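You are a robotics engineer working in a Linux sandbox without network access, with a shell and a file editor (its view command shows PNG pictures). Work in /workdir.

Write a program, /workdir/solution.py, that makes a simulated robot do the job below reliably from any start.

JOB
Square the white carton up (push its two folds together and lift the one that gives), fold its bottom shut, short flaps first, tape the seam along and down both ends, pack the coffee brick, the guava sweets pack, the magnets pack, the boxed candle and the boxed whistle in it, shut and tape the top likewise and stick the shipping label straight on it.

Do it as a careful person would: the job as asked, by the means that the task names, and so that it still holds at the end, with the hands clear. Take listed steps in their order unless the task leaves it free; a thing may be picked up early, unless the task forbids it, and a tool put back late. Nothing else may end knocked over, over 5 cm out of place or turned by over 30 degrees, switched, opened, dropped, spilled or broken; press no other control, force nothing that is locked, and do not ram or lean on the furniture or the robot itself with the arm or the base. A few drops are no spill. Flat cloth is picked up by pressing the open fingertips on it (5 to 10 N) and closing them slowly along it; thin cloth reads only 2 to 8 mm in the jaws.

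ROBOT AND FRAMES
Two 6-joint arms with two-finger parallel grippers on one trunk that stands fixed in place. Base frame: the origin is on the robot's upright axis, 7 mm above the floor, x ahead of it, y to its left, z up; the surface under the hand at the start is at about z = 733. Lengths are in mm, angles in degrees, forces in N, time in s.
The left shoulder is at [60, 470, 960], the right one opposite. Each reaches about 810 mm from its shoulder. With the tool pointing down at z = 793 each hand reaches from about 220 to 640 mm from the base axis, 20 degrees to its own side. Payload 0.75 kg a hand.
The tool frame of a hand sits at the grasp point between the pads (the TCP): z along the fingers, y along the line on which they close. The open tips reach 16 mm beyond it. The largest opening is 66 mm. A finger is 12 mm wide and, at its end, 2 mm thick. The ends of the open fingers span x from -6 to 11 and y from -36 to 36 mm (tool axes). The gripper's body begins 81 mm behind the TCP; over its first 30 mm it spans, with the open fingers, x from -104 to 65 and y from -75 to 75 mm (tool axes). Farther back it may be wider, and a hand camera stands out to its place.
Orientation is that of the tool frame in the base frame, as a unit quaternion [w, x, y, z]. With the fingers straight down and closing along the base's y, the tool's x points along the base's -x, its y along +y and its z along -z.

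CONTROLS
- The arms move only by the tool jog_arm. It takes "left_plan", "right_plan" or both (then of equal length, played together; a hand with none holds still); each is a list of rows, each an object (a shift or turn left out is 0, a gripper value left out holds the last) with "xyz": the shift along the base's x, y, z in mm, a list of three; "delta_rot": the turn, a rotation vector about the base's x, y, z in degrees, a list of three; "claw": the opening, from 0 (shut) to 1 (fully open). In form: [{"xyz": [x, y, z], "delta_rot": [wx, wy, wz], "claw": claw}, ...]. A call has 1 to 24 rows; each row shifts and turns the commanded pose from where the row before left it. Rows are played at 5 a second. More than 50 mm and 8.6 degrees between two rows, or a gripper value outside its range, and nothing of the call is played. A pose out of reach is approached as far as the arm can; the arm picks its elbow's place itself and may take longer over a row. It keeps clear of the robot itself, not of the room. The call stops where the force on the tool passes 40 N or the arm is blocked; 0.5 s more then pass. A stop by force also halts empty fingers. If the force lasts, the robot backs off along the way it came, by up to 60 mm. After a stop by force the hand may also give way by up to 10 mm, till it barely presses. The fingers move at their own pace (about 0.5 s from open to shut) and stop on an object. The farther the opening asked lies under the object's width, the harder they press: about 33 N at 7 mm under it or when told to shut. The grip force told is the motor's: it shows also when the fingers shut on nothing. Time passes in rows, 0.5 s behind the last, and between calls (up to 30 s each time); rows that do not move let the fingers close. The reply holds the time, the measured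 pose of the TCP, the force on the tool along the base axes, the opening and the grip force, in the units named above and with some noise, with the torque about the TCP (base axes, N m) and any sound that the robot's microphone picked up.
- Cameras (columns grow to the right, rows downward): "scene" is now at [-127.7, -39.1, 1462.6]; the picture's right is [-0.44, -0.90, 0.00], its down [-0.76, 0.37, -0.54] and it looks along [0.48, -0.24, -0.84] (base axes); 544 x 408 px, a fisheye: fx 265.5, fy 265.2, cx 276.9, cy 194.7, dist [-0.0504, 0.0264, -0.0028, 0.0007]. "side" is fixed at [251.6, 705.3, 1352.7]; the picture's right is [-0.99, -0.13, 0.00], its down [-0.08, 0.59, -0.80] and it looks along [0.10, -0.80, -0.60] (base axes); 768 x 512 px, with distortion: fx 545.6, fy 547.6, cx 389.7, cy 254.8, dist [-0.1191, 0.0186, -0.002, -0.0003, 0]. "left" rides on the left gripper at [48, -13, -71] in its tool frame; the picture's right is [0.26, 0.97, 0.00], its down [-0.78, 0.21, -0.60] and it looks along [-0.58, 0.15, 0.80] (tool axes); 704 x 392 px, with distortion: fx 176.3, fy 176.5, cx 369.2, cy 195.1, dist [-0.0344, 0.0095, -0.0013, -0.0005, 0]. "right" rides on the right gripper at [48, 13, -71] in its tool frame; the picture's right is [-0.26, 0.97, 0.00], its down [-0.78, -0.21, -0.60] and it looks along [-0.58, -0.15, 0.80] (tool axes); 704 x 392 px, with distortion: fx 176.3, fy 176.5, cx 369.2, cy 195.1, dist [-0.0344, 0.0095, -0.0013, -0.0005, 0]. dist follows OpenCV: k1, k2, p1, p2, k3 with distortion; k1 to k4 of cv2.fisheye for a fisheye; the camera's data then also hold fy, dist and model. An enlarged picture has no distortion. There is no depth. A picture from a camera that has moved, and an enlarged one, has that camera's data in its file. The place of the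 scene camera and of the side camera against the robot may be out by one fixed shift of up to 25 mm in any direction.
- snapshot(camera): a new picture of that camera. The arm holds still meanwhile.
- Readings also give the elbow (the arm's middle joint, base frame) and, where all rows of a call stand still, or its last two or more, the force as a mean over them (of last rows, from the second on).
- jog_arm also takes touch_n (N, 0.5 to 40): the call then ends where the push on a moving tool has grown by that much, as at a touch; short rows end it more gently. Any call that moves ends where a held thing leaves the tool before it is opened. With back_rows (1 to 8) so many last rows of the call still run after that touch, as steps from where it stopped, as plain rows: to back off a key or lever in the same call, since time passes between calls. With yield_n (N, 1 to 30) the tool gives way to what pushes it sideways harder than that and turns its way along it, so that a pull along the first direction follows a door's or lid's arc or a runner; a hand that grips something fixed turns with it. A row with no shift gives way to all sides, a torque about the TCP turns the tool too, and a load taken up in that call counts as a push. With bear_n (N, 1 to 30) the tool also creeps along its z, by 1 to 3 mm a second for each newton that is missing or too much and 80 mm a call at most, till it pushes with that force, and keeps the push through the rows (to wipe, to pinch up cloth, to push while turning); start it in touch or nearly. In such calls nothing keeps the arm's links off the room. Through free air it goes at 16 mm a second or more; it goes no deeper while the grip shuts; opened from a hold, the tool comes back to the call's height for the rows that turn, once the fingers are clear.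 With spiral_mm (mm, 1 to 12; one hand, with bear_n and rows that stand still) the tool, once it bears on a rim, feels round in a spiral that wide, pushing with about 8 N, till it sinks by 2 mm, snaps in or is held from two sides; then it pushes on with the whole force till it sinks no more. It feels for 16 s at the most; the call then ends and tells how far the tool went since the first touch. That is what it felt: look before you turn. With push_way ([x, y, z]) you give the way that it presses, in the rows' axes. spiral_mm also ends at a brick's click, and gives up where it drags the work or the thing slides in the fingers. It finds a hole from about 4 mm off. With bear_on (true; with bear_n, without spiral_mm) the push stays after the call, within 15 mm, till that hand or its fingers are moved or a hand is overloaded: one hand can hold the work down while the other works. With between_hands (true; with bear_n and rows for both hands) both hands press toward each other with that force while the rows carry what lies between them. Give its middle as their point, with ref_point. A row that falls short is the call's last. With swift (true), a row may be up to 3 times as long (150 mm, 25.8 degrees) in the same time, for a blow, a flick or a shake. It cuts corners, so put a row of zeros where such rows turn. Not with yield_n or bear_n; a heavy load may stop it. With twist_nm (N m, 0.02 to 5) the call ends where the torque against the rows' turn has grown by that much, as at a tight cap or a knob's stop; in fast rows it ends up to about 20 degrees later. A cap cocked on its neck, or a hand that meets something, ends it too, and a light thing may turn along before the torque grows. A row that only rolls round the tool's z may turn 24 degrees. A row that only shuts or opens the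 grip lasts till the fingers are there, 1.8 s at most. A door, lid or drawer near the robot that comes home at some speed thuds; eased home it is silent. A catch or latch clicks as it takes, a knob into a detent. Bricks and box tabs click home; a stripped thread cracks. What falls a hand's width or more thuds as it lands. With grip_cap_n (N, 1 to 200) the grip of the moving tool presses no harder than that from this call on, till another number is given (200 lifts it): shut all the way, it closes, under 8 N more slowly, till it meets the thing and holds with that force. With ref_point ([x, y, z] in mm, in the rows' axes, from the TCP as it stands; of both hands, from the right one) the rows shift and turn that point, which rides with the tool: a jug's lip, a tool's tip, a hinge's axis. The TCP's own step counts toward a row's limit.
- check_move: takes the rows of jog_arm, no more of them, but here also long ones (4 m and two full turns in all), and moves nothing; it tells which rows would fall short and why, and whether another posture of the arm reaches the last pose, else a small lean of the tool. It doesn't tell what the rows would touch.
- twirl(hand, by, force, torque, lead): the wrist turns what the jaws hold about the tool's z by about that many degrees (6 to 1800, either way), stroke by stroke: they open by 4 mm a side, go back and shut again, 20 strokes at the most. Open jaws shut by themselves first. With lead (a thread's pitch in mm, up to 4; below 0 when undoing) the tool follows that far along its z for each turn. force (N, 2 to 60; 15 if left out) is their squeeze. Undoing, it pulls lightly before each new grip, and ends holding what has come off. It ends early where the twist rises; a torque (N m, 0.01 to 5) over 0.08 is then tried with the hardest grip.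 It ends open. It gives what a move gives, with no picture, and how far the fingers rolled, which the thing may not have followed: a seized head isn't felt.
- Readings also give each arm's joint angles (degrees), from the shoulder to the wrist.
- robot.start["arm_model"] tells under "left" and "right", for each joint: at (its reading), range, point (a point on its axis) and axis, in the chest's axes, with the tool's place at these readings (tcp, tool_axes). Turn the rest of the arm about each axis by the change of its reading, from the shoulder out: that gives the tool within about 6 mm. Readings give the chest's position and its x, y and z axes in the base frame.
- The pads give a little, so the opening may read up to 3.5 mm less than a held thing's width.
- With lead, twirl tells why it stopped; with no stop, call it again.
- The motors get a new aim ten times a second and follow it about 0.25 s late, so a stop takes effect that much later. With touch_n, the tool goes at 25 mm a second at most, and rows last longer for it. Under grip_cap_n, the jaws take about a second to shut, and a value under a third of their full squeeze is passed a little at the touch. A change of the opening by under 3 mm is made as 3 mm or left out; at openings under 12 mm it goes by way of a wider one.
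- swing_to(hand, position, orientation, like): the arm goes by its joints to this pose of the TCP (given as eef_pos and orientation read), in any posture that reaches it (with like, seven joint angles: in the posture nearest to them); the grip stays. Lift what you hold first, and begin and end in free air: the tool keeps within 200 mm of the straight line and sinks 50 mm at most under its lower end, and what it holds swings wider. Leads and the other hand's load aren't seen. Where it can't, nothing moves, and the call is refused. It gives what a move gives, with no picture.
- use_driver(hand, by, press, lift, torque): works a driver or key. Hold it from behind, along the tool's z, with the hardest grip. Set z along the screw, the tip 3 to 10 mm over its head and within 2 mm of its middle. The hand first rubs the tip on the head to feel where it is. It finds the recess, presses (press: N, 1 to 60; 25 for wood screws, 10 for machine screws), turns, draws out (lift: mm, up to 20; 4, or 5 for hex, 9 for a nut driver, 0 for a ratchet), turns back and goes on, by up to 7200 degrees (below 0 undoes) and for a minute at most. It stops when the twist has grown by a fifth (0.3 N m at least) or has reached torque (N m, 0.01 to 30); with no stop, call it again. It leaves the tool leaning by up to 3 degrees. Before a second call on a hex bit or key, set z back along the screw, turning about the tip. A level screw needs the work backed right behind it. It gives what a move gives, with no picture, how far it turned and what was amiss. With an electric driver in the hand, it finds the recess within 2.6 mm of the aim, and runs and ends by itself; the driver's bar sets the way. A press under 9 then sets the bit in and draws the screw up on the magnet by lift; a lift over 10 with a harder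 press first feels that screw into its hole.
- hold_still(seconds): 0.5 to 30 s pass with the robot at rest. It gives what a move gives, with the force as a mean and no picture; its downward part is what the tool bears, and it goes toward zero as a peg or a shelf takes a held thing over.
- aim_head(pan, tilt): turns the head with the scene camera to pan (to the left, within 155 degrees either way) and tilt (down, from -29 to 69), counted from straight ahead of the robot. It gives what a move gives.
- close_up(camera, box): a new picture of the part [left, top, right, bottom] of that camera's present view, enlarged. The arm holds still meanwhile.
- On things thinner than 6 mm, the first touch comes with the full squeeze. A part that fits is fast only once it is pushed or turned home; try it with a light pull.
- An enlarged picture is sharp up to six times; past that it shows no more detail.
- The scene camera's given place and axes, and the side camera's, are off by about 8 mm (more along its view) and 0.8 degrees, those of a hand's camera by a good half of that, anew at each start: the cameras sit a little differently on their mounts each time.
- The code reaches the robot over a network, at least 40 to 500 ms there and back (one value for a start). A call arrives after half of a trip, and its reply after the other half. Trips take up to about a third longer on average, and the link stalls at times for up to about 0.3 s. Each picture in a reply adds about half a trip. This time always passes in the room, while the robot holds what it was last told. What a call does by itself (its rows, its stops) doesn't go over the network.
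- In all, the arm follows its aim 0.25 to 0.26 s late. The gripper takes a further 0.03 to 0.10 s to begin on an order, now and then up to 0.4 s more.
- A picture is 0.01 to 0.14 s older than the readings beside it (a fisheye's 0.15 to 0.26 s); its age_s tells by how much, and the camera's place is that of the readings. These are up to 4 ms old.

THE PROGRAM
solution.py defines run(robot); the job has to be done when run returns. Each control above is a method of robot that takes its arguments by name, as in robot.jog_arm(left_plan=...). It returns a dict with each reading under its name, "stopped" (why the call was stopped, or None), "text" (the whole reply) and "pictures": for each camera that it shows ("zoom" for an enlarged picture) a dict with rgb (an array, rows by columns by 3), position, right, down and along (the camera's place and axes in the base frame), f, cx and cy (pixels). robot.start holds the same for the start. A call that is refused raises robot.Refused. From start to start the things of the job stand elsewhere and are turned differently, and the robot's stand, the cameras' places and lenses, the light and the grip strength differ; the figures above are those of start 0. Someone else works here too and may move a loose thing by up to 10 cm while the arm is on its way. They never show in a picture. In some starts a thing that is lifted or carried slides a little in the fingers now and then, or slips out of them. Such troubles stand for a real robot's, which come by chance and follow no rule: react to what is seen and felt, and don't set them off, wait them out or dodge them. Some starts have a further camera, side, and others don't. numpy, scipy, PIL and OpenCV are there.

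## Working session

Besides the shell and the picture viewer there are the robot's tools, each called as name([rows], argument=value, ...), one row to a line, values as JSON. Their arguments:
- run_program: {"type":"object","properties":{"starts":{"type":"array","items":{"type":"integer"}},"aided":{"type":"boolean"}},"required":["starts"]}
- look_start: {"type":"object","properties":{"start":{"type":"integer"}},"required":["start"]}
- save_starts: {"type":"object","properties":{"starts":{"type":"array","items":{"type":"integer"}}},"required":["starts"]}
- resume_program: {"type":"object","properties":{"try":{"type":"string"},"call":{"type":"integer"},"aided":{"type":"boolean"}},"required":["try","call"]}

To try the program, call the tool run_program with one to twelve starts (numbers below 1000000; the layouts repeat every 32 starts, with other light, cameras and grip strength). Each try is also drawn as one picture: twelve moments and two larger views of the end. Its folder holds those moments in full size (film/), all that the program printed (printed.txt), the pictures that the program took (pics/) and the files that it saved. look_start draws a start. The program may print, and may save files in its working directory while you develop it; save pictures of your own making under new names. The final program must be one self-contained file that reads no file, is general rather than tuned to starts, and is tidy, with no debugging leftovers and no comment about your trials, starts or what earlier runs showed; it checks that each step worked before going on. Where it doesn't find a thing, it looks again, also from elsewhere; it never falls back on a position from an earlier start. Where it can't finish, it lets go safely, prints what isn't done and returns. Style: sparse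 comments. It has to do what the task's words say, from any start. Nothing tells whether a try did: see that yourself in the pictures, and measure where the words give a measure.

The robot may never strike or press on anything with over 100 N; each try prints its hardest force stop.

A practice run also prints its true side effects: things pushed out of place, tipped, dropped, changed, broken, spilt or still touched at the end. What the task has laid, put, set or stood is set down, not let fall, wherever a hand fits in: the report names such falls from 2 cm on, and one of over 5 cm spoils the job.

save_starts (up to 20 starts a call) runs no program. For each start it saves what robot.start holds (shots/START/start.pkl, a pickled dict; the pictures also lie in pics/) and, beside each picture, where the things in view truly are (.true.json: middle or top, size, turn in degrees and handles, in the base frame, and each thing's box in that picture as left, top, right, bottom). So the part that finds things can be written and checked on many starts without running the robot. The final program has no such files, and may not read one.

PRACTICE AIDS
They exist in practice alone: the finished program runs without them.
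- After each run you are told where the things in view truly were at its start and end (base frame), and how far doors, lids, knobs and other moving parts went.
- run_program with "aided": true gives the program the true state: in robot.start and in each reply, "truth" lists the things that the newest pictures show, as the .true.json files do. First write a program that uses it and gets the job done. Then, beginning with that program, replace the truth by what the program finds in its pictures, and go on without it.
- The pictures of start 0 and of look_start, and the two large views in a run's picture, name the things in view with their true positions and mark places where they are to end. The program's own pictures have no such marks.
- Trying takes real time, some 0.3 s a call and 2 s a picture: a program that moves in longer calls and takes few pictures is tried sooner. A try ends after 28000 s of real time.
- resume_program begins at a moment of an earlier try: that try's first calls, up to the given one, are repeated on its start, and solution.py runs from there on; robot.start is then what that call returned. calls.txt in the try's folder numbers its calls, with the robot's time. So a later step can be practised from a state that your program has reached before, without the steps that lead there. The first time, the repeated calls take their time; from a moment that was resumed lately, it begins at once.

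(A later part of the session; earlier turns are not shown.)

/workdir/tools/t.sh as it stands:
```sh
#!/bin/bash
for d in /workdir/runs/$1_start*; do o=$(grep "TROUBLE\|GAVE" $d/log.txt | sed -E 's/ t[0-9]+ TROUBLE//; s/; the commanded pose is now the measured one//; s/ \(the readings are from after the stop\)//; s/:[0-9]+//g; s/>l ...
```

run_program(starts=[192,193,194,195,196,197,198,199,200,201,202,203], aided=true)

```text
start 192: the program ran to its end; ended at 780 s after 513 calls; force stops 0; side effects: none; picture: runs/128_start192/film.png
truly, at the start (base frame, mm): white carton middle [329.0, -43.0, 741.0], turned -111.0 degrees; coffee brick middle [250.0, 196.0, 757.0], turned -95.0 degrees; white carton inside top [288.0, -27.0, 828.0], turned -111.0 degrees; guava sweets pack middle [334.0, 241.0, 754.0], turned -98.0 degrees; magnets pack middle [594.0, 80.0, 751.0], turned 8.0 degrees; boxed candle middle [519.0, 202.0, 758.0], turned 58.0 degrees; boxed whistle middle [550.0, -88.0, 756.0], turned -132.0 degrees; shipping label middle [621.0, -266.0, 815.0], turned -109.0 degrees; white carton back wall middle [269.0, -201.0, 751.0], turned to 178.0 degrees (shut 90.0, open 0.0); white carton back top flap middle [356.0, -235.0, 751.0], turned to 0.0 degrees (shut 90.0, open 0.0); white carton left wall middle [342.0, -10.0, 748.0], turned to 2.0 degrees (shut 90.0, open 0.0); white carton front top flap middle [417.0, -76.0, 741.0], turned to 0.0 degrees (shut 90.0, open 0.0); white carton left top flap middle [426.0, -42.0, 748.0], turned to 0.0 degrees (shut 90.0, open 0.0); white carton back bottom flap middle [181.0, -168.0, 751.0], turned to 0.0 degrees (shut 90.0, open 0.0); white carton front bottom flap middle [242.0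, -9.0, 741.0], turned to 0.0 degrees (shut 90.0, open 0.0); white carton left bottom flap middle [258.0, 22.0, 748.0], turned to 0.0 degrees (shut 90.0, open 0.0)
truly, at the end (base frame, mm): white carton middle [297.0, -195.0, 876.0], turned -67.0 degrees; coffee brick middle [318.0, 414.0, 757.0], turned 164.0 degrees; white carton inside top [377.0, -161.0, 921.0], turned -67.0 degrees; guava sweets pack middle [334.0, 241.0, 754.0], turned -98.0 degrees; magnets pack middle [594.0, 80.0, 751.0], turned 8.0 degrees; boxed candle middle [519.0, 202.0, 758.0], turned 58.0 degrees; boxed whistle middle [550.0, -88.0, 756.0], turned -132.0 degrees; shipping label middle [621.0, -266.0, 815.0], turned -109.0 degrees; white carton right bottom flap middle [410.0, -236.0, 923.0], turned to 90.0 degrees (shut 90.0, open 0.0); white carton right wall middle [426.0, -276.0, 876.0], turned to 87.7 degrees (shut 90.0, open 0.0); red tape gun middle [343.0, -499.0, 768.0], turned -20.0 degrees; white carton front bottom flap middle [337.0, -178.0, 927.0], turned to 89.9 degrees (shut 90.0, open 0.0); white carton right top flap middle [426.0, -276.0, 786.0], turned to -0.0 degrees (shut 90.0, open 0.0); white carton back bottom flap middle [419.0, -150.0, 926.0], turned to 90.3 degrees (shut 90.0, open 0.0); white carton front top flap middle [297.0, -195.0, 782.0], turned to 0.1 degrees (shut 90.0, open 0.0); white carton left bottom flap middle [346.0, -93.0, 923.0], turned to 90.0 degrees (shut 90.0, open 0.0)
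truly, parts that move: white carton back wall turns from 90 (shut) to 0 (open) degrees: 178 at the start, 86.2 to 178 on the way, 92.3 at the end; white carton back top flap turns from 90 (shut) to 0 (open) degrees: 0 at the start, 0 to 1.6 on the way, 0.9 at the end; white carton left wall turns from 90 (shut) to 0 (open) degrees: 2 at the start, 2 to 93.8 on the way, 87.7 at the end; white carton front top flap turns from 90 (shut) to 0 (open) degrees: 0 at the start, -0.1 to 0.7 on the way, 0.1 at the end; white carton left top flap turns from 90 (shut) to 0 (open) degrees: 0 at the start, 0 to 0 on the way, -0 at the end; white carton back bottom flap turns from 90 (shut) to 0 (open) degrees: 0 at the start, -1.5 to 90.3 on the way, 90.3 at the end; white carton front bottom flap turns from 90 (shut) to 0 (open) degrees: 0 at the start, -3 to 90 on the way, 89.9 at the end; white carton left bottom flap turns from 90 (shut) to 0 (open) degrees: 0 at the start, 0 to 92.9 on the way, 90 at the end
Failed('the left arm does not reach')

start 193: the program ran to its end; ended at 1457 s after 676 calls; force stops 0; side effects: none; picture: runs/128_start193/film.png
truly, at the start (base frame, mm): white carton middle [433.0, -7.0, 745.0], turned -100.0 degrees; coffee brick middle [365.0, 309.0, 761.0], turned -56.0 degrees; white carton inside top [389.0, 1.0, 832.0], turned -100.0 degrees; guava sweets pack middle [524.0, 325.0, 758.0], turned 149.0 degrees; magnets pack middle [521.0, 165.0, 755.0], turned 177.0 degrees; boxed candle middle [633.0, 269.0, 762.0], turned 73.0 degrees; boxed whistle middle [641.0, 83.0, 760.0], turned -138.0 degrees; shipping label middle [708.0, -240.0, 818.0], turned -105.0 degrees; white carton back bottom flap middle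 [311.0, -158.0, 755.0], turned to 0.0 degrees (shut 90.0, open 0.0); white carton front bottom flap middle [340.0, 9.0, 745.0], turned to 0.0 degrees (shut 90.0, open 0.0); white carton right bottom flap middle [309.0, -193.0, 748.0], turned to -0.0 degrees (shut 90.0, open 0.0); white carton left bottom flap middle [350.0, 43.0, 752.0], turned to 0.0 degrees (shut 90.0, open 0.0); white carton back wall middle [404.0, -174.0, 755.0], turned to 178.0 degrees (shut 90.0, open 0.0); white carton right wall middle [398.0, -209.0, 748.0], turned to 2.0 degrees (shut 90.0, open 0.0); white carton left wall middle [438.0, 28.0, 752.0], turned to 2.0 degrees (shut 90.0, open 0.0); white carton back top flap middle [496.0, -190.0, 755.0], turned to 0.0 degrees (shut 90.0, open 0.0)
truly, at the end (base frame, mm): white carton middle [466.0, -26.0, 796.0], turned -76.0 degrees; coffee brick middle [403.0, 10.0, 768.0], turned 105.0 degrees; white carton inside top [382.0, -48.0, 751.0], turned -76.0 degrees; guava sweets pack middle [430.0, -95.0, 765.0], turned -76.0 degrees; magnets pack middle [412.0, 9.0, 798.0], turned -73.0 degrees; boxed candle middle [328.0, -15.0, 769.0], turned -77.0 degrees; boxed whistle middle [358.0, -99.0, 767.0], turned -71.0 degrees; shipping label middle [348.0, -61.0, 848.0], turned 15.0 degrees; red tape gun middle [478.0, -386.0, 772.0], turned 14.0 degrees
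truly, parts that move: white carton back bottom flap turns from 90 (shut) to 0 (open) degrees: 0 at the start, -1.3 to 90.3 on the way, 90 at the end; white carton front bottom flap turns from 90 (shut) to 0 (open) degrees: 0 at the start, -2.2 to 90.3 on the way, 90 at the end; white carton right bottom flap turns from 90 (shut) to 0 (open) degrees: -0 at the start, -0 to 124.9 on the way, 89.7 at the end; white carton left bottom flap turns from 90 (shut) to 0 (open) degrees: 0 at the start, 0 to 93.9 on the way, 89.7 at the end; white carton back wall turns from 90 (shut) to 0 (open) degrees: 178 at the start, 81.5 to 178 on the way, 92.3 at the end; white carton right wall turns from 90 (shut) to 0 (open) degrees: 2 at the start, 2 to 98.5 on the way, 87.7 at the end; white carton left wall turns from 90 (shut) to 0 (open) degrees: 2 at the start, 2 to 98.5 on the way, 87.7 at the end; white carton back top flap turns from 90 (shut) to 0 (open) degrees: 0 at the start, 0 to 90.3 on the way, 90.2 at the end

start 194: the program ran to its end; ended at 1643 s after 762 calls; force stops 0; side effects: none; picture: runs/128_start194/film.png
truly, at the start (base frame, mm): white carton middle [276.0, -119.0, 736.0], turned -112.0 degrees; coffee brick middle [320.0, 244.0, 752.0], turned -21.0 degrees; white carton inside top [235.0, -103.0, 822.0], turned -112.0 degrees; guava sweets pack middle [379.0, 80.0, 749.0], turned -33.0 degrees; magnets pack middle [524.0, 134.0, 746.0], turned 147.0 degrees; boxed candle middle [441.0, -182.0, 753.0], turned -140.0 degrees; boxed whistle middle [497.0, 45.0, 751.0], turned -53.0 degrees; shipping label middle [466.0, -402.0, 809.0], turned -108.0 degrees; white carton front top flap middle [364.0, -154.0, 736.0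], turned to 0.0 degrees (shut 90.0, open 0.0); white carton left top flap middle [373.0, -120.0, 743.0], turned to 0.0 degrees (shut 90.0, open 0.0); white carton back top flap middle [301.0, -312.0, 746.0], turned to 0.0 degrees (shut 90.0, open 0.0); white carton left wall middle [289.0, -86.0, 743.0], turned to 2.0 degrees (shut 90.0, open 0.0); white carton back wall middle [214.0, -277.0, 746.0], turned to 178.0 degrees (shut 90.0, open 0.0); white carton left bottom flap middle [206.0, -53.0, 743.0], turned to 0.0 degrees (shut 90.0, open 0.0); label feeder middle [490.0, -409.0, 771.0], turned -108.0 degrees; white carton front bottom flap middle [189.0, -84.0, 736.0], turned to 0.0 degrees (shut 90.0, open 0.0)
truly, at the end (base frame, mm): white carton middle [393.0, -86.0, 786.0], turned -71.0 degrees; coffee brick middle [326.0, -48.0, 759.0], turned -69.0 degrees; white carton inside top [311.0, -115.0, 742.0], turned -71.0 degrees; guava sweets pack middle [365.0, -159.0, 756.0], turned -70.0 degrees; magnets pack middle [327.0, -54.0, 789.0], turned 109.0 degrees; boxed candle middle [260.0, -78.0, 760.0], turned 109.0 degrees; boxed whistle middle [293.0, -169.0, 758.0], turned 116.0 degrees; shipping label middle [277.0, -132.0, 839.0], turned 20.0 degrees; red tape gun middle [314.0, -579.0, 763.0], turned 11.0 degrees; label feeder middle [490.0, -409.0, 771.0], turned -108.0 degrees; white carton right top flap middle [337.0, -192.0, 833.0], turned to 90.0 degrees (shut 90.0, open 0.0); white carton right wall middle [353.0, -233.0, 786.0], turned to 87.7 degrees (shut 90.0, open 0.0); white carton back top flap middle [272.0, -135.0, 837.0], turned to 90.2 degrees (shut 90.0, open 0.0)
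truly, parts that move: white carton front top flap turns from 90 (shut) to 0 (open) degrees: 0 at the start, -1.9 to 90.3 on the way, 90.2 at the end; white carton left top flap turns from 90 (shut) to 0 (open) degrees: 0 at the start, -0.4 to 92.9 on the way, 89.9 at the end; white carton back top flap turns from 90 (shut) to 0 (open) degrees: 0 at the start, -0.2 to 90.3 on the way, 90.2 at the end; white carton left wall turns from 90 (shut) to 0 (open) degrees: 2 at the start, 2 to 95.6 on the way, 87.7 at the end; white carton back wall turns from 90 (shut) to 0 (open) degrees: 178 at the start, 84.5 to 178 on the way, 92.3 at the end; white carton left bottom flap turns from 90 (shut) to 0 (open) degrees: 0 at the start, 0 to 94.7 on the way, 89.7 at the end; white carton front bottom flap turns from 90 (shut) to 0 (open) degrees: 0 at the start, -1.9 to 90.3 on the way, 90 at the end; white carton back bottom flap turns from 90 (shut) to 0 (open) degrees: 0 at the start, -1.3 to 90.3 on the way, 90 at the end

start 195: the program ran to its end; ended at 1416 s after 627 calls; force stops 0; side effects: none; picture: runs/128_start195/film.png
truly, at the start (base frame, mm): white carton middle [364.0, 42.0, 748.0], turned -63.0 degrees; coffee brick middle [315.0, 312.0, 764.0], turned -90.0 degrees; white carton inside top [324.0, 22.0, 834.0], turned -63.0 degrees; guava sweets pack middle [433.0, 300.0, 761.0], turned 37.0 degrees; magnets pack middle [547.0, 84.0, 758.0], turned -13.0 degrees; boxed candle middle [627.0, 319.0, 765.0], turned -36.0 degrees; boxed whistle middle [657.0, 166.0, 763.0], turned 179.0 degrees; shipping label middle [672.0, -209.0, 821.0], turned -81.0 degrees; white carton back bottom flap middle [356.0, -152.0, 758.0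], turned to 0.0 degrees (shut 90.0, open 0.0); white carton back wall middle [440.0, -109.0, 758.0], turned to 178.0 degrees (shut 90.0, open 0.0); white carton front bottom flap middle [280.0, 0.0, 748.0], turned to 0.0 degrees (shut 90.0, open 0.0); white carton left bottom flap middle [268.0, 33.0, 755.0], turned to 0.0 degrees (shut 90.0, open 0.0); white carton left wall middle [348.0, 74.0, 755.0], turned to 2.0 degrees (shut 90.0, open 0.0); white carton back top flap middle [524.0, -67.0, 758.0], turned to 0.0 degrees (shut 90.0, open 0.0); white carton left top flap middle [428.0, 114.0, 755.0], turned to 0.0 degrees (shut 90.0, open 0.0); white carton front top flap middle [447.0, 84.0, 748.0], turned to 0.0 degrees (shut 90.0, open 0.0)
truly, at the end (base frame, mm): white carton middle [435.0, 9.0, 798.0], turned -73.0 degrees; coffee brick middle [378.0, 47.0, 771.0], turned -69.0 degrees; white carton inside top [352.0, -16.0, 754.0], turned -73.0 degrees; guava sweets pack middle [404.0, -63.0, 768.0], turned 107.0 degrees; magnets pack middle [366.0, 43.0, 801.0], turned 109.0 degrees; boxed candle middle [303.0, 23.0, 772.0], turned 105.0 degrees; boxed whistle middle [330.0, -67.0, 770.0], turned 108.0 degrees; shipping label middle [319.0, -30.0, 851.0], turned 15.0 degrees; red tape gun middle [424.0, -329.0, 775.0], turned 8.0 degrees
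truly, parts that move: white carton back bottom flap turns from 90 (shut) to 0 (open) degrees: 0 at the start, -1 to 90.3 on the way, 90 at the end; white carton back wall turns from 90 (shut) to 0 (open) degrees: 178 at the start, 82.2 to 178 on the way, 92.3 at the end; white carton front bottom flap turns from 90 (shut) to 0 (open) degrees: 0 at the start, -2 to 90.3 on the way, 90 at the end; white carton left bottom flap turns from 90 (shut) to 0 (open) degrees: 0 at the start, 0 to 93.8 on the way, 89.7 at the end; white carton left wall turns from 90 (shut) to 0 (open) degrees: 2 at the start, 2 to 97.8 on the way, 87.7 at the end; white carton back top flap turns from 90 (shut) to 0 (open) degrees: 0 at the start, -0.8 to 90.3 on the way, 90.2 at the end; white carton left top flap turns from 90 (shut) to 0 (open) degrees: 0 at the start, 0 to 94.2 on the way, 89.9 at the end; white carton front top flap turns from 90 (shut) to 0 (open) degrees: 0 at the start, -1.6 to 90.3 on the way, 90.2 at the end

start 196: the program ran to its end; ended at 1164 s after 590 calls; force stops 0; side effects: none; picture: runs/128_start196/film.png
truly, at the start (base frame, mm): white carton middle [412.0, 122.0, 747.0], turned -87.0 degrees; coffee brick middle [292.0, 342.0, 763.0], turned -87.0 degrees; white carton inside top [368.0, 120.0, 834.0], turned -87.0 degrees; guava sweets pack middle [397.0, 394.0, 760.0], turned 153.0 degrees; magnets pack middle [502.0, 347.0, 757.0], turned 97.0 degrees; boxed candle middle [602.0, 362.0, 764.0], turned 78.0 degrees; boxed whistle middle [617.0, 106.0, 762.0], turned 170.0 degrees; shipping label middle [637.0, -93.0, 820.0], turned -87.0 degrees; white carton left bottom flap middle [321.0, 153.0, 754.0], turned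 to 0.0 degrees (shut 90.0, open 0.0); white carton left wall middle [411.0, 157.0, 754.0], turned to 2.0 degrees (shut 90.0, open 0.0); red tape gun middle [471.0, -307.0, 774.0], turned 13.0 degrees; white carton front bottom flap middle [319.0, 118.0, 747.0], turned to 0.0 degrees (shut 90.0, open 0.0); white carton left top flap middle [501.0, 161.0, 754.0], turned to 0.0 degrees (shut 90.0, open 0.0); white carton front top flap middle [506.0, 126.0, 747.0], turned to 0.0 degrees (shut 90.0, open 0.0)
truly, at the end (base frame, mm): white carton middle [426.0, 76.0, 797.0], turned -69.0 degrees; coffee brick middle [361.0, 108.0, 770.0], turned -71.0 degrees; white carton inside top [344.0, 45.0, 753.0], turned -69.0 degrees; guava sweets pack middle [401.0, 1.0, 767.0], turned -72.0 degrees; magnets pack middle [360.0, 107.0, 800.0], turned 118.0 degrees; boxed candle middle [294.0, 81.0, 771.0], turned -72.0 degrees; boxed whistle middle [323.0, -3.0, 769.0], turned 114.0 degrees; shipping label middle [311.0, 29.0, 850.0], turned 21.0 degrees; red tape gun middle [464.0, -306.0, 774.0], turned 12.0 degrees
truly, parts that move: white carton left bottom flap turns from 90 (shut) to 0 (open) degrees: 0 at the start, 0 to 93.8 on the way, 89.7 at the end; white carton left wall turns from 90 (shut) to 0 (open) degrees: 2 at the start, 2 to 97.5 on the way, 87.9 at the end; white carton front bottom flap turns from 90 (shut) to 0 (open) degrees: 0 at the start, -2.3 to 90.3 on the way, 90 at the end; white carton left top flap turns from 90 (shut) to 0 (open) degrees: 0 at the start, -0.8 to 94.8 on the way, 90 at the end; white carton front top flap turns from 90 (shut) to 0 (open) degrees: 0 at the start, -1.2 to 90.3 on the way, 90.2 at the end; white carton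 right wall turns from 90 (shut) to 0 (open) degrees: 2 at the start, 2 to 92.7 on the way, 87.9 at the end; white carton back wall turns from 90 (shut) to 0 (open) degrees: 178 at the start, 82.5 to 178 on the way, 92.1 at the end; white carton right bottom flap turns from 90 (shut) to 0 (open) degrees: -0 at the start, -0 to 125.7 on the way, 89.7 at the end

start 197: the program ran to its end; ended at 1207 s after 624 calls; force stops 0; side effects: none; picture: runs/128_start197/film.png
truly, at the start (base frame, mm): white carton middle [432.0, 76.0, 732.0], turned -104.0 degrees; coffee brick middle [257.0, 254.0, 748.0], turned -72.0 degrees; white carton inside top [389.0, 87.0, 819.0], turned -104.0 degrees; guava sweets pack middle [354.0, 299.0, 745.0], turned -85.0 degrees; magnets pack middle [448.0, 320.0, 742.0], turned 92.0 degrees; boxed candle middle [555.0, 293.0, 749.0], turned -5.0 degrees; boxed whistle middle [655.0, 120.0, 747.0], turned 178.0 degrees; shipping label middle [657.0, -150.0, 805.0], turned -63.0 degrees; white carton back bottom flap middle [301.0, -67.0, 742.0], turned to 0.0 degrees (shut 90.0, open 0.0); white carton left bottom flap middle [353.0, 131.0, 739.0], turned to 0.0 degrees (shut 90.0, open 0.0); white carton right bottom flap middle [297.0, -102.0, 735.0], turned to -0.0 degrees (shut 90.0, open 0.0); white carton back wall middle [392.0, -89.0, 742.0], turned to 178.0 degrees (shut 90.0, open 0.0); white carton right wall middle [384.0, -123.0, 735.0], turned to 2.0 degrees (shut 90.0, open 0.0); white carton front bottom flap middle [341.0, 98.0, 732.0], turned to 0.0 degrees (shut 90.0, open 0.0); white carton left wall middle [441.0, 110.0, 739.0], turned to 2.0 degrees (shut 90.0, open 0.0); white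 carton back top flap middle [484.0, -111.0, 742.0], turned to 0.0 degrees (shut 90.0, open 0.0)
truly, at the end (base frame, mm): white carton middle [432.0, -53.0, 783.0], turned -70.0 degrees; coffee brick middle [364.0, -16.0, 755.0], turned 109.0 degrees; white carton inside top [350.0, -82.0, 738.0], turned -70.0 degrees; guava sweets pack middle [400.0, -124.0, 752.0], turned -72.0 degrees; magnets pack middle [365.0, -18.0, 785.0], turned 109.0 degrees; boxed candle middle [285.0, -46.0, 756.0], turned -84.0 degrees; boxed whistle middle [331.0, -131.0, 754.0], turned 117.0 degrees; shipping label middle [317.0, -99.0, 835.0], turned 22.0 degrees; red tape gun middle [519.0, -417.0, 759.0], turned 17.0 degrees; white carton right top flap middle [377.0, -159.0, 830.0], turned to 89.9 degrees (shut 90.0, open 0.0); white carton right wall middle [393.0, -200.0, 783.0], turned to 87.7 degrees (shut 90.0, open 0.0)
truly, parts that move: white carton back bottom flap turns from 90 (shut) to 0 (open) degrees: 0 at the start, -0.1 to 90.3 on the way, 90 at the end; white carton left bottom flap turns from 90 (shut) to 0 (open) degrees: 0 at the start, 0 to 93.9 on the way, 89.7 at the end; white carton right bottom flap turns from 90 (shut) to 0 (open) degrees: -0 at the start, -0 to 123.7 on the way, 89.7 at the end; white carton back wall turns from 90 (shut) to 0 (open) degrees: 178 at the start, 87.6 to 178 on the way, 92.3 at the end; white carton right wall turns from 90 (shut) to 0 (open) degrees: 2 at the start, 2 to 92.5 on the way, 87.7 at the end; white carton front bottom flap turns from 90 (shut) to 0 (open) degrees: 0 at the start, -2.2 to 90.2 on the way, 90 at the end; white carton left wall turns from 90 (shut) to 0 (open) degrees: 2 at the start,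 2 to 92.5 on the way, 87.7 at the end; white carton back top flap turns from 90 (shut) to 0 (open) degrees: 0 at the start, 0 to 90.3 on the way, 90.2 at the end

start 198: the program ran to its end; ended at 1438 s after 734 calls; force stops 0; side effects: none; picture: runs/128_start198/film.png
truly, at the start (base frame, mm): white carton middle [367.0, -22.0, 750.0], turned -102.0 degrees; coffee brick middle [280.0, 219.0, 766.0], turned -96.0 degrees; white carton inside top [324.0, -12.0, 836.0], turned -102.0 degrees; guava sweets pack middle [403.0, 204.0, 763.0], turned -138.0 degrees; magnets pack middle [595.0, -43.0, 760.0], turned 10.0 degrees; boxed candle middle [577.0, 147.0, 767.0], turned 48.0 degrees; boxed whistle middle [560.0, -132.0, 765.0], turned -111.0 degrees; shipping label middle [513.0, -284.0, 823.0], turned -119.0 degrees; white carton left bottom flap middle [287.0, 32.0, 756.0], turned to 0.0 degrees (shut 90.0, open 0.0); white carton left wall middle [375.0, 12.0, 756.0], turned to 2.0 degrees (shut 90.0, open 0.0); white carton front bottom flap middle [276.0, -2.0, 750.0], turned to 0.0 degrees (shut 90.0, open 0.0); white carton left top flap middle [463.0, -7.0, 756.0], turned to 0.0 degrees (shut 90.0, open 0.0); red tape gun middle [415.0, -503.0, 777.0], turned -12.0 degrees; white carton front top flap middle [459.0, -42.0, 750.0], turned to 0.0 degrees (shut 90.0, open 0.0); white carton back bottom flap middle [239.0, -168.0, 759.0], turned to 0.0 degrees (shut 90.0, open 0.0); white carton back wall middle [331.0, -188.0, 759.0], turned to 178.0 degrees (shut 90.0, open 0.0)
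truly, at the end (base frame, mm): white carton middle [434.0, 39.0, 800.0], turned -73.0 degrees; coffee brick middle [369.0, 75.0, 773.0], turned 108.0 degrees; white carton inside top [351.0, 13.0, 756.0], turned -73.0 degrees; guava sweets pack middle [404.0, -35.0, 770.0], turned -76.0 degrees; magnets pack middle [372.0, 73.0, 803.0], turned 108.0 degrees; boxed candle middle [301.0, 52.0, 774.0], turned -72.0 degrees; boxed whistle middle [329.0, -39.0, 772.0], turned 107.0 degrees; shipping label middle [315.0, -3.0, 853.0], turned 17.0 degrees; red tape gun middle [417.0, -507.0, 777.0], turned -12.0 degrees; label feeder middle [536.0, -297.0, 785.0], turned -119.0 degrees
truly, parts that move: white carton left bottom flap turns from 90 (shut) to 0 (open) degrees: 0 at the start, 0 to 93.4 on the way, 89.7 at the end; white carton left wall turns from 90 (shut) to 0 (open) degrees: 2 at the start, 2 to 96.1 on the way, 87.7 at the end; white carton front bottom flap turns from 90 (shut) to 0 (open) degrees: 0 at the start, -1.6 to 90.3 on the way, 90 at the end; white carton left top flap turns from 90 (shut) to 0 (open) degrees: 0 at the start, -2.3 to 95.1 on the way, 90 at the end; white carton front top flap turns from 90 (shut) to 0 (open) degrees: 0 at the start, -1.7 to 90.3 on the way, 90.2 at the end; white carton back bottom flap turns from 90 (shut) to 0 (open) degrees: 0 at the start, -1.1 to 90.3 on the way, 90 at the end; white carton back wall turns from 90 (shut) to 0 (open) degrees: 178 at the start, 84 to 178 on the way, 92.3 at the end; white carton right wall turns from 90 (shut) to 0 (open) degrees: 2 at the start, 2 to 91 on the way, 87.7 at the end

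start 199: the program ran to its end; ended at 1391 s after 734 calls; force stops 0; side effects: none; picture: runs/128_start199/film.png
truly, at the start (base frame, mm): white carton middle [378.0, -9.0, 750.0], turned -107.0 degrees; coffee brick middle [476.0, 196.0, 766.0], turned 130.0 degrees; white carton inside top [336.0, 4.0, 837.0], turned -107.0 degrees; guava sweets pack middle [369.0, 274.0, 763.0], turned 95.0 degrees; magnets pack middle [520.0, 314.0, 760.0], turned -114.0 degrees; boxed candle middle [644.0, 247.0, 767.0], turned 12.0 degrees; boxed whistle middle [601.0, 32.0, 765.0], turned 16.0 degrees; shipping label middle [532.0, -239.0, 823.0], turned -97.0 degrees; white carton back wall middle [328.0, -172.0, 760.0], turned to 178.0 degrees (shut 90.0, open 0.0); white carton left wall middle [389.0, 24.0, 757.0], turned to 2.0 degrees (shut 90.0, open 0.0); white carton left bottom flap middle [303.0, 51.0, 757.0], turned to 0.0 degrees (shut 90.0, open 0.0); white carton front bottom flap middle [289.0, 19.0, 750.0], turned to 0.0 degrees (shut 90.0, open 0.0); white carton back bottom flap middle [238.0, -143.0, 760.0], turned to 0.0 degrees (shut 90.0, open 0.0); white carton front top flap middle [468.0, -37.0, 750.0], turned to 0.0 degrees (shut 90.0, open 0.0); white carton left top flap middle [475.0, -3.0, 757.0], turned to 0.0 degrees (shut 90.0, open 0.0); white carton back top flap middle [417.0, -200.0, 760.0], turned to 0.0 degrees (shut 90.0, open 0.0)
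truly, at the end (base frame, mm): white carton middle [417.0, 18.0, 800.0], turned -68.0 degrees; coffee brick middle [348.0, 49.0, 773.0], turned -68.0 degrees; white carton inside top [336.0, -14.0, 756.0], turned -68.0 degrees; guava sweets pack middle [389.0, -56.0, 770.0], turned -68.0 degrees; magnets pack middle [354.0, 48.0, 803.0], turned -69.0 degrees; boxed candle middle [284.0, 11.0, 774.0], turned 111.0 degrees; boxed whistle middle [320.0, -69.0, 772.0], turned 120.0 degrees; shipping label middle [532.0, -239.0, 823.0], turned -97.0 degrees; red tape gun middle [351.0, -436.0, 777.0], turned -10.0 degrees
truly, parts that move: white carton back wall turns from 90 (shut) to 0 (open) degrees: 178 at the start, 83.8 to 178 on the way, 92.2 at the end; white carton left wall turns from 90 (shut) to 0 (open) degrees: 2 at the start, 2 to 96.2 on the way, 87.8 at the end; white carton left bottom flap turns from 90 (shut) to 0 (open) degrees: 0 at the start, 0 to 94.5 on the way, 89.7 at the end; white carton front bottom flap turns from 90 (shut) to 0 (open) degrees: 0 at the start, -1.8 to 90.3 on the way, 90 at the end; white carton back bottom flap turns from 90 (shut) to 0 (open) degrees: 0 at the start, -1.2 to 90.3 on the way, 90 at the end; white carton front top flap turns from 90 (shut) to 0 (open) degrees: 0 at the start, -1.6 to 90.3 on the way, 90.3 at the end; white carton left top flap turns from 90 (shut) to 0 (open) degrees: 0 at the start, -0.3 to 93.6 on the way, 90 at the end; white carton back top flap turns from 90 (shut) to 0 (open) degrees: 0 at the start, -0.6 to 90.3 on the way, 90.2 at the end
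Failed('the right arm does not reach')

start 200: the program ran to its end; ended at 1654 s after 784 calls; force stops 2, the hardest at 45 N; side effects: none; picture: runs/128_start200/film.png
truly, at the start (base frame, mm): white carton middle [383.0, -89.0, 738.0], turned -113.0 degrees; coffee brick middle [373.0, 130.0, 754.0], turned 121.0 degrees; white carton inside top [342.0, -72.0, 825.0], turned -113.0 degrees; guava sweets pack middle [550.0, 207.0, 751.0], turned -16.0 degrees; magnets pack middle [652.0, -105.0, 748.0], turned 58.0 degrees; boxed candle middle [672.0, 167.0, 755.0], turned 29.0 degrees; boxed whistle middle [554.0, 35.0, 753.0], turned 74.0 degrees; shipping label middle [616.0, -365.0, 811.0], turned -108.0 degrees; white carton back wall middle [318.0, -246.0, 748.0], turned to 178.0 degrees (shut 90.0, open 0.0); white carton back top flap middle [405.0, -282.0, 748.0], turned to 0.0 degrees (shut 90.0, open 0.0); white carton back bottom flap middle [231.0, -210.0, 748.0], turned to 0.0 degrees (shut 90.0, open 0.0); white carton front top flap middle [470.0, -125.0, 738.0], turned to 0.0 degrees (shut 90.0, open 0.0); white carton left wall middle [397.0, -56.0, 745.0], turned to 2.0 degrees (shut 90.0, open 0.0); white carton left bottom flap middle [314.0, -22.0, 745.0], turned to 0.0 degrees (shut 90.0, open 0.0); white carton left top flap middle [480.0, -91.0, 745.0], turned to 0.0 degrees (shut 90.0, open 0.0); white carton front bottom flap middle [297.0, -53.0, 738.0], turned to 0.0 degrees (shut 90.0, open 0.0)
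truly, at the end (base frame, mm): white carton middle [476.0, 64.0, 789.0], turned -83.0 degrees; coffee brick middle [425.0, 114.0, 761.0], turned -80.0 degrees; white carton inside top [390.0, 53.0, 744.0], turned -83.0 degrees; guava sweets pack middle [434.0, 1.0, 758.0], turned -84.0 degrees; magnets pack middle [706.0, -28.0, 748.0], turned 60.0 degrees; boxed candle middle [351.0, 103.0, 762.0], turned 96.0 degrees; boxed whistle middle [363.0, 7.0, 760.0], turned -75.0 degrees; shipping label middle [616.0, -365.0, 811.0], turned -108.0 degrees; red tape gun middle [377.0, -510.0, 765.0], turned -10.0 degrees; white carton left top flap middle [376.0, 171.0, 879.0], turned to 0.0 degrees (shut 90.0, open 0.0)
truly, parts that move: white carton back wall turns from 90 (shut) to 0 (open) degrees: 178 at the start, 91.5 to 178 on the way, 92.2 at the end; white carton back top flap turns from 90 (shut) to 0 (open) degrees: 0 at the start, -1.1 to 2.9 on the way, -0.7 at the end; white carton back bottom flap turns from 90 (shut) to 0 (open) degrees: 0 at the start, -1 to 90.3 on the way, 90.1 at the end; white carton front top flap turns from 90 (shut) to 0 (open) degrees: 0 at the start, -4 to 1.4 on the way, -0.6 at the end; white carton left wall turns from 90 (shut) to 0 (open) degrees: 2 at the start, 2 to 88.6 on the way, 87.8 at the end; white carton left bottom flap turns from 90 (shut) to 0 (open) degrees: 0 at the start, 0 to 95.6 on the way, 89.7 at the end; white carton left top flap turns from 90 (shut) to 0 (open) degrees: 0 at the start, 0 to 0 on the way, 0 at the end; white carton front bottom flap turns from 90 (shut) to 0 (open) degrees: 0 at the start, -2.5 to 90.3 on the way, 90 at the end
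Failed('no hand can take the magnets pack to the carton')

start 201: the program ran to its end; ended at 1371 s after 690 calls; force stops 0; side effects: none; picture: runs/128_start201/film.png
truly, at the start (base frame, mm): white carton middle [373.0, -53.0, 750.0], turned -70.0 degrees; coffee brick middle [291.0, 154.0, 766.0], turned -83.0 degrees; white carton inside top [331.0, -68.0, 837.0], turned -70.0 degrees; guava sweets pack middle [405.0, 179.0, 763.0], turned 88.0 degrees; magnets pack middle [390.0, 321.0, 760.0], turned -8.0 degrees; boxed candle middle [546.0, 191.0, 767.0], turned -149.0 degrees; boxed whistle middle [602.0, 38.0, 765.0], turned -110.0 degrees; shipping label middle [724.0, -253.0, 823.0], turned -70.0 degrees; white carton left bottom flap middle [276.0, -51.0, 757.0], turned to 0.0 degrees (shut 90.0, open 0.0); white carton front bottom flap middle [285.0, -85.0, 750.0], turned to 0.0 degrees (shut 90.0, open 0.0); white carton left wall middle [360.0, -20.0, 757.0], turned to 2.0 degrees (shut 90.0, open 0.0); white carton back bottom flap middle [344.0, -245.0, 760.0], turned to 0.0 degrees (shut 90.0, open 0.0); white carton left top flap middle [445.0, 11.0, 757.0], turned to 0.0 degrees (shut 90.0, open 0.0); white carton back wall middle [432.0, -212.0, 760.0], turned to 178.0 degrees (shut 90.0, open 0.0); white carton right bottom flap middle [359.0, -276.0, 753.0], turned to -0.0 degrees (shut 90.0, open 0.0); white carton front top flap middle [461.0, -20.0, 750.0], turned to 0.0 degrees (shut 90.0, open 0.0)
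truly, at the end (base frame, mm): white carton middle [441.0, -53.0, 800.0], turned -73.0 degrees; coffee brick middle [380.0, -15.0, 773.0], turned 110.0 degrees; white carton inside top [359.0, -79.0, 756.0], turned -73.0 degrees; guava sweets pack middle [410.0, -125.0, 770.0], turned 108.0 degrees; magnets pack middle [379.0, -19.0, 803.0], turned -71.0 degrees; boxed candle middle [310.0, -41.0, 774.0], turned 104.0 degrees; boxed whistle middle [339.0, -133.0, 772.0], turned -63.0 degrees; shipping label middle [322.0, -94.0, 853.0], turned 17.0 degrees; white carton right top flap middle [382.0, -158.0, 847.0], turned to 89.9 degrees (shut 90.0, open 0.0); white carton right wall middle [396.0, -199.0, 800.0], turned to 87.7 degrees (shut 90.0, open 0.0)
truly, parts that move: white carton left bottom flap turns from 90 (shut) to 0 (open) degrees: 0 at the start, 0 to 94.5 on the way, 89.7 at the end; white carton front bottom flap turns from 90 (shut) to 0 (open) degrees: 0 at the start, -2 to 90.3 on the way, 90 at the end; white carton left wall turns from 90 (shut) to 0 (open) degrees: 2 at the start, 2 to 97.3 on the way, 87.7 at the end; white carton back bottom flap turns from 90 (shut) to 0 (open) degrees: 0 at the start, -1.2 to 90.3 on the way, 90 at the end; white carton left top flap turns from 90 (shut) to 0 (open) degrees: 0 at the start, 0 to 93.6 on the way, 89.9 at the end; white carton back wall turns from 90 (shut) to 0 (open) degrees: 178 at the start, 82.7 to 178 on the way, 92.3 at the end; white carton right bottom flap turns from 90 (shut) to 0 (open) degrees: -0 at the start, -0 to 123.9 on the way, 89.7 at the end; white carton front top flap turns from 90 (shut) to 0 (open) degrees: 0 at the start, -2 to 90.3 on the way, 90.1 at the end

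start 202: the program ran to its end; ended at 1420 s after 740 calls; force stops 1, the hardest at 40 N; side effects: none; picture: runs/128_start202/film.png
truly, at the start (base frame, mm): coffee brick middle [242.0, 323.0, 764.0], turned -76.0 degrees; white carton inside top [263.0, 54.0, 834.0], turned -64.0 degrees; guava sweets pack middle [359.0, 272.0, 761.0], turned -9.0 degrees; magnets pack middle [571.0, 12.0, 758.0], turned 57.0 degrees; boxed candle middle [523.0, 150.0, 765.0], turned -161.0 degrees; boxed whistle middle [524.0, 295.0, 763.0], turned 56.0 degrees; shipping label middle [598.0, -163.0, 821.0], turned -122.0 degrees; white carton left top flap middle [368.0, 144.0, 754.0], turned to 0.0 degrees (shut 90.0, open 0.0); white carton front top flap middle [387.0, 114.0, 748.0], turned to 0.0 degrees (shut 90.0, open 0.0); white carton left wall middle [288.0, 105.0, 754.0], turned to 2.0 degrees (shut 90.0, open 0.0); white carton back bottom flap middle [293.0, -121.0, 757.0], turned to 0.0 degrees (shut 90.0, open 0.0); white carton back wall middle [377.0, -80.0, 757.0], turned to 178.0 degrees (shut 90.0, open 0.0); white carton front bottom flap middle [218.0, 32.0, 748.0], turned to 0.0 degrees (shut 90.0, open 0.0); white carton left bottom flap middle [207.0, 65.0, 754.0], turned to 0.0 degrees (shut 90.0, open 0.0); white carton back top flap middle [462.0, -39.0, 757.0], turned to 0.0 degrees (shut 90.0, open 0.0); white carton right top flap middle [473.0, -72.0, 751.0], turned to -0.0 degrees (shut 90.0, open 0.0)
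truly, at the end (base frame, mm): white carton middle [437.0, 141.0, 798.0], turned -68.0 degrees; coffee brick middle [372.0, 172.0, 771.0], turned -69.0 degrees; white carton inside top [357.0, 108.0, 754.0], turned -68.0 degrees; guava sweets pack middle [414.0, 69.0, 768.0], turned 111.0 degrees; magnets pack middle [370.0, 171.0, 801.0], turned 111.0 degrees; boxed candle middle [300.0, 146.0, 772.0], turned 103.0 degrees; boxed whistle middle [342.0, 56.0, 770.0], turned 120.0 degrees; shipping label middle [326.0, 93.0, 851.0], turned 22.0 degrees; white carton left top flap middle [329.0, 179.0, 845.0], turned to 90.0 degrees (shut 90.0, open 0.0); white carton left wall middle [312.0, 218.0, 798.0], turned to 87.9 degrees (shut 90.0, open 0.0); red tape gun middle [493.0, -343.0, 775.0], turned 0.0 degrees
truly, parts that move: white carton left top flap turns from 90 (shut) to 0 (open) degrees: 0 at the start, 0 to 94.9 on the way, 90 at the end; white carton front top flap turns from 90 (shut) to 0 (open) degrees: 0 at the start, -0.9 to 90.3 on the way, 90.2 at the end; white carton left wall turns from 90 (shut) to 0 (open) degrees: 2 at the start, 2 to 98 on the way, 87.9 at the end; white carton back bottom flap turns from 90 (shut) to 0 (open) degrees: 0 at the start, -1.1 to 90.3 on the way, 90 at the end; white carton back wall turns from 90 (shut) to 0 (open) degrees: 178 at the start, 82.1 to 178 on the way, 92.1 at the end; white carton front bottom flap turns from 90 (shut) to 0 (open) degrees: 0 at the start, -1.7 to 90.3 on the way, 90 at the end; white carton left bottom flap turns from 90 (shut) to 0 (open) degrees: 0 at the start, 0 to 95.8 on the way, 89.7 at the end; white carton back top flap turns from 90 (shut) to 0 (open) degrees: 0 at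 the start, -0.7 to 90.3 on the way, 90.3 at the end

start 203: the program ran to its end; ended at 1432 s after 679 calls; force stops 0; side effects: none; picture: runs/128_start203/film.png
truly, at the start (base frame, mm): white carton middle [361.0, -50.0, 734.0], turned -87.0 degrees; coffee brick middle [264.0, 232.0, 751.0], turned 108.0 degrees; white carton inside top [317.0, -52.0, 821.0], turned -87.0 degrees; guava sweets pack middle [381.0, 145.0, 748.0], turned -125.0 degrees; magnets pack middle [593.0, -33.0, 745.0], turned 29.0 degrees; boxed candle middle [530.0, 261.0, 752.0], turned -11.0 degrees; boxed whistle middle [581.0, -148.0, 750.0], turned -122.0 degrees; shipping label middle [586.0, -265.0, 808.0], turned -87.0 degrees; white carton left wall middle [360.0, -15.0, 741.0], turned to 2.0 degrees (shut 90.0, open 0.0); white carton left bottom flap middle [270.0, -19.0, 741.0], turned to 0.0 degrees (shut 90.0, open 0.0); white carton left top flap middle [449.0, -11.0, 741.0], turned to 0.0 degrees (shut 90.0, open 0.0); white carton front bottom flap middle [267.0, -54.0, 734.0], turned to 0.0 degrees (shut 90.0, open 0.0); white carton front top flap middle [455.0, -46.0, 734.0], turned to 0.0 degrees (shut 90.0, open 0.0); red tape gun middle [420.0, -479.0, 762.0], turned 13.0 degrees; white carton back wall middle [369.0, -220.0, 744.0], turned to 178.0 degrees (shut 90.0, open 0.0); white carton back bottom flap middle [275.0, -224.0, 744.0], turned to 0.0 degrees (shut 90.0, open 0.0)
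truly, at the end (base frame, mm): white carton middle [428.0, -53.0, 785.0], turned -72.0 degrees; coffee brick middle [365.0, -13.0, 758.0], turned -69.0 degrees; white carton inside top [345.0, -80.0, 740.0], turned -72.0 degrees; guava sweets pack middle [397.0, -122.0, 755.0], turned -72.0 degrees; magnets pack middle [364.0, -17.0, 788.0], turned 112.0 degrees; boxed candle middle [294.0, -40.0, 759.0], turned -75.0 degrees; boxed whistle middle [326.0, -131.0, 757.0], turned 117.0 degrees; shipping label middle [309.0, -96.0, 838.0], turned 18.0 degrees; red tape gun middle [419.0, -481.0, 762.0], turned 13.0 degrees; white carton right top flap middle [369.0, -159.0, 832.0], turned to 90.0 degrees (shut 90.0, open 0.0); white carton right wall middle [384.0, -199.0, 785.0], turned to 87.7 degrees (shut 90.0, open 0.0)
truly, parts that move: white carton left wall turns from 90 (shut) to 0 (open) degrees: 2 at the start, 2 to 94.3 on the way, 87.7 at the end; white carton left bottom flap turns from 90 (shut) to 0 (open) degrees: 0 at the start, 0 to 95.5 on the way, 89.7 at the end; white carton left top flap turns from 90 (shut) to 0 (open) degrees: 0 at the start, -0.8 to 94.4 on the way, 89.9 at the end; white carton front bottom flap turns from 90 (shut) to 0 (open) degrees: 0 at the start, -2.6 to 90.3 on the way, 90 at the end; white carton front top flap turns from 90 (shut) to 0 (open) degrees: 0 at the start, -2.1 to 90.3 on the way, 90.1 at the end; white carton back wall turns from 90 (shut) to 0 (open) degrees: 178 at the start, 85.7 to 178 on the way, 92.3 at the end; white carton back bottom flap turns from 90 (shut) to 0 (open) degrees: 0 at the start, -1.1 to 90.3 on the way, 90 at the end; white carton right bottom flap turns from 90 (shut) to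 0 (open) degrees: -0 at the start, -0 to 124.6 on the way, 89.7 at the end
```

```bash
cd /workdir && tools/t.sh 128
```

```text
== 192
253 the tape tore tape_seam>lay_tape
319 the left arm does not reach tape_seam>lay_tape>press_seam>fly
341 the left arm does not reach tape_seam>lay_tape>press_seam>fly
410 the left arm does not reach tape_seam>lay_tape>press_seam>fly
435 the left arm does not reach tape_seam>lay_tape>press_seam>fly
457 the left arm does not reach tape_seam>lay_tape>press_seam>fly
479 the left arm does not reach tape_seam>lay_tape>press_seam>fly
513 t780 GAVE UP Failed('the left arm does not reach') main>attempt>tape_seam>lay_tape>press_seam>fly
== 194
48 the boxed candle is not to be seen make_room>move_aside>pick>see_thing
165 a move was stopped in row 5 (left hand): the held thing left the tool make_room>move_aside>pick
== 198
79 a move was stopped in row 6 (left hand): the held thing left the tool make_room>move_aside>pick
466 the boxed whistle is not to be seen fill>pack_one>pick>see_thing
== 199
77 the guava sweets pack is not to be seen make_room>move_aside>pick>see_thing
618 the tape tore tape_seam>lay_tape
694 the right arm does not reach stick_label>take_label>fly
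703 the right arm does not reach stick_label>take_label>fly
708 the right arm does not reach stick_label>take_label>fly
713 the right arm does not reach stick_label>take_label>fly
718 the right arm does not reach stick_label>take_label>fly
723 the right arm does not reach stick_label>take_label>fly
728 the right arm does not reach stick_label>take_label>fly
734 t1391 GAVE UP Failed('the right arm does not reach') main>attempt>stick_label>take_label>fly
== 200
99 the magnets pack is not to be seen make_room>move_aside>pick>see_thing
149 a move was stopped in row 3 (right hand): the force on the tool passed its limit at 45 N open_carton>bring>slide_carton>press_and_slide>move
171 a move was stopped in row 4 (right hand): the force on the tool passed its limit at 40 N open_carton>bring>slide_carton>press_and_slide>move
222 the carton did not come square open_carton>square_up
598 no hand can take the magnets pack to the carton fill
627 no hand can take the magnets pack to the carton fill
656 no hand can take the magnets pack to the carton fill
685 no hand can take the magnets pack to the carton fill
714 no hand can take the magnets pack to the carton fill
743 no hand can take the magnets pack to the carton fill
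772 no hand can take the magnets pack to the carton fill
784 t1654 GAVE UP Failed('no hand can take the magnets pack to the carton') main>attempt>fill
== 201
74 the guava sweets pack is not to be seen make_room>move_aside>pick>see_thing
== 202
157 a move was stopped in row 6 (left hand): the force on the tool passed its limit at 40 N open_carton>square_up
```

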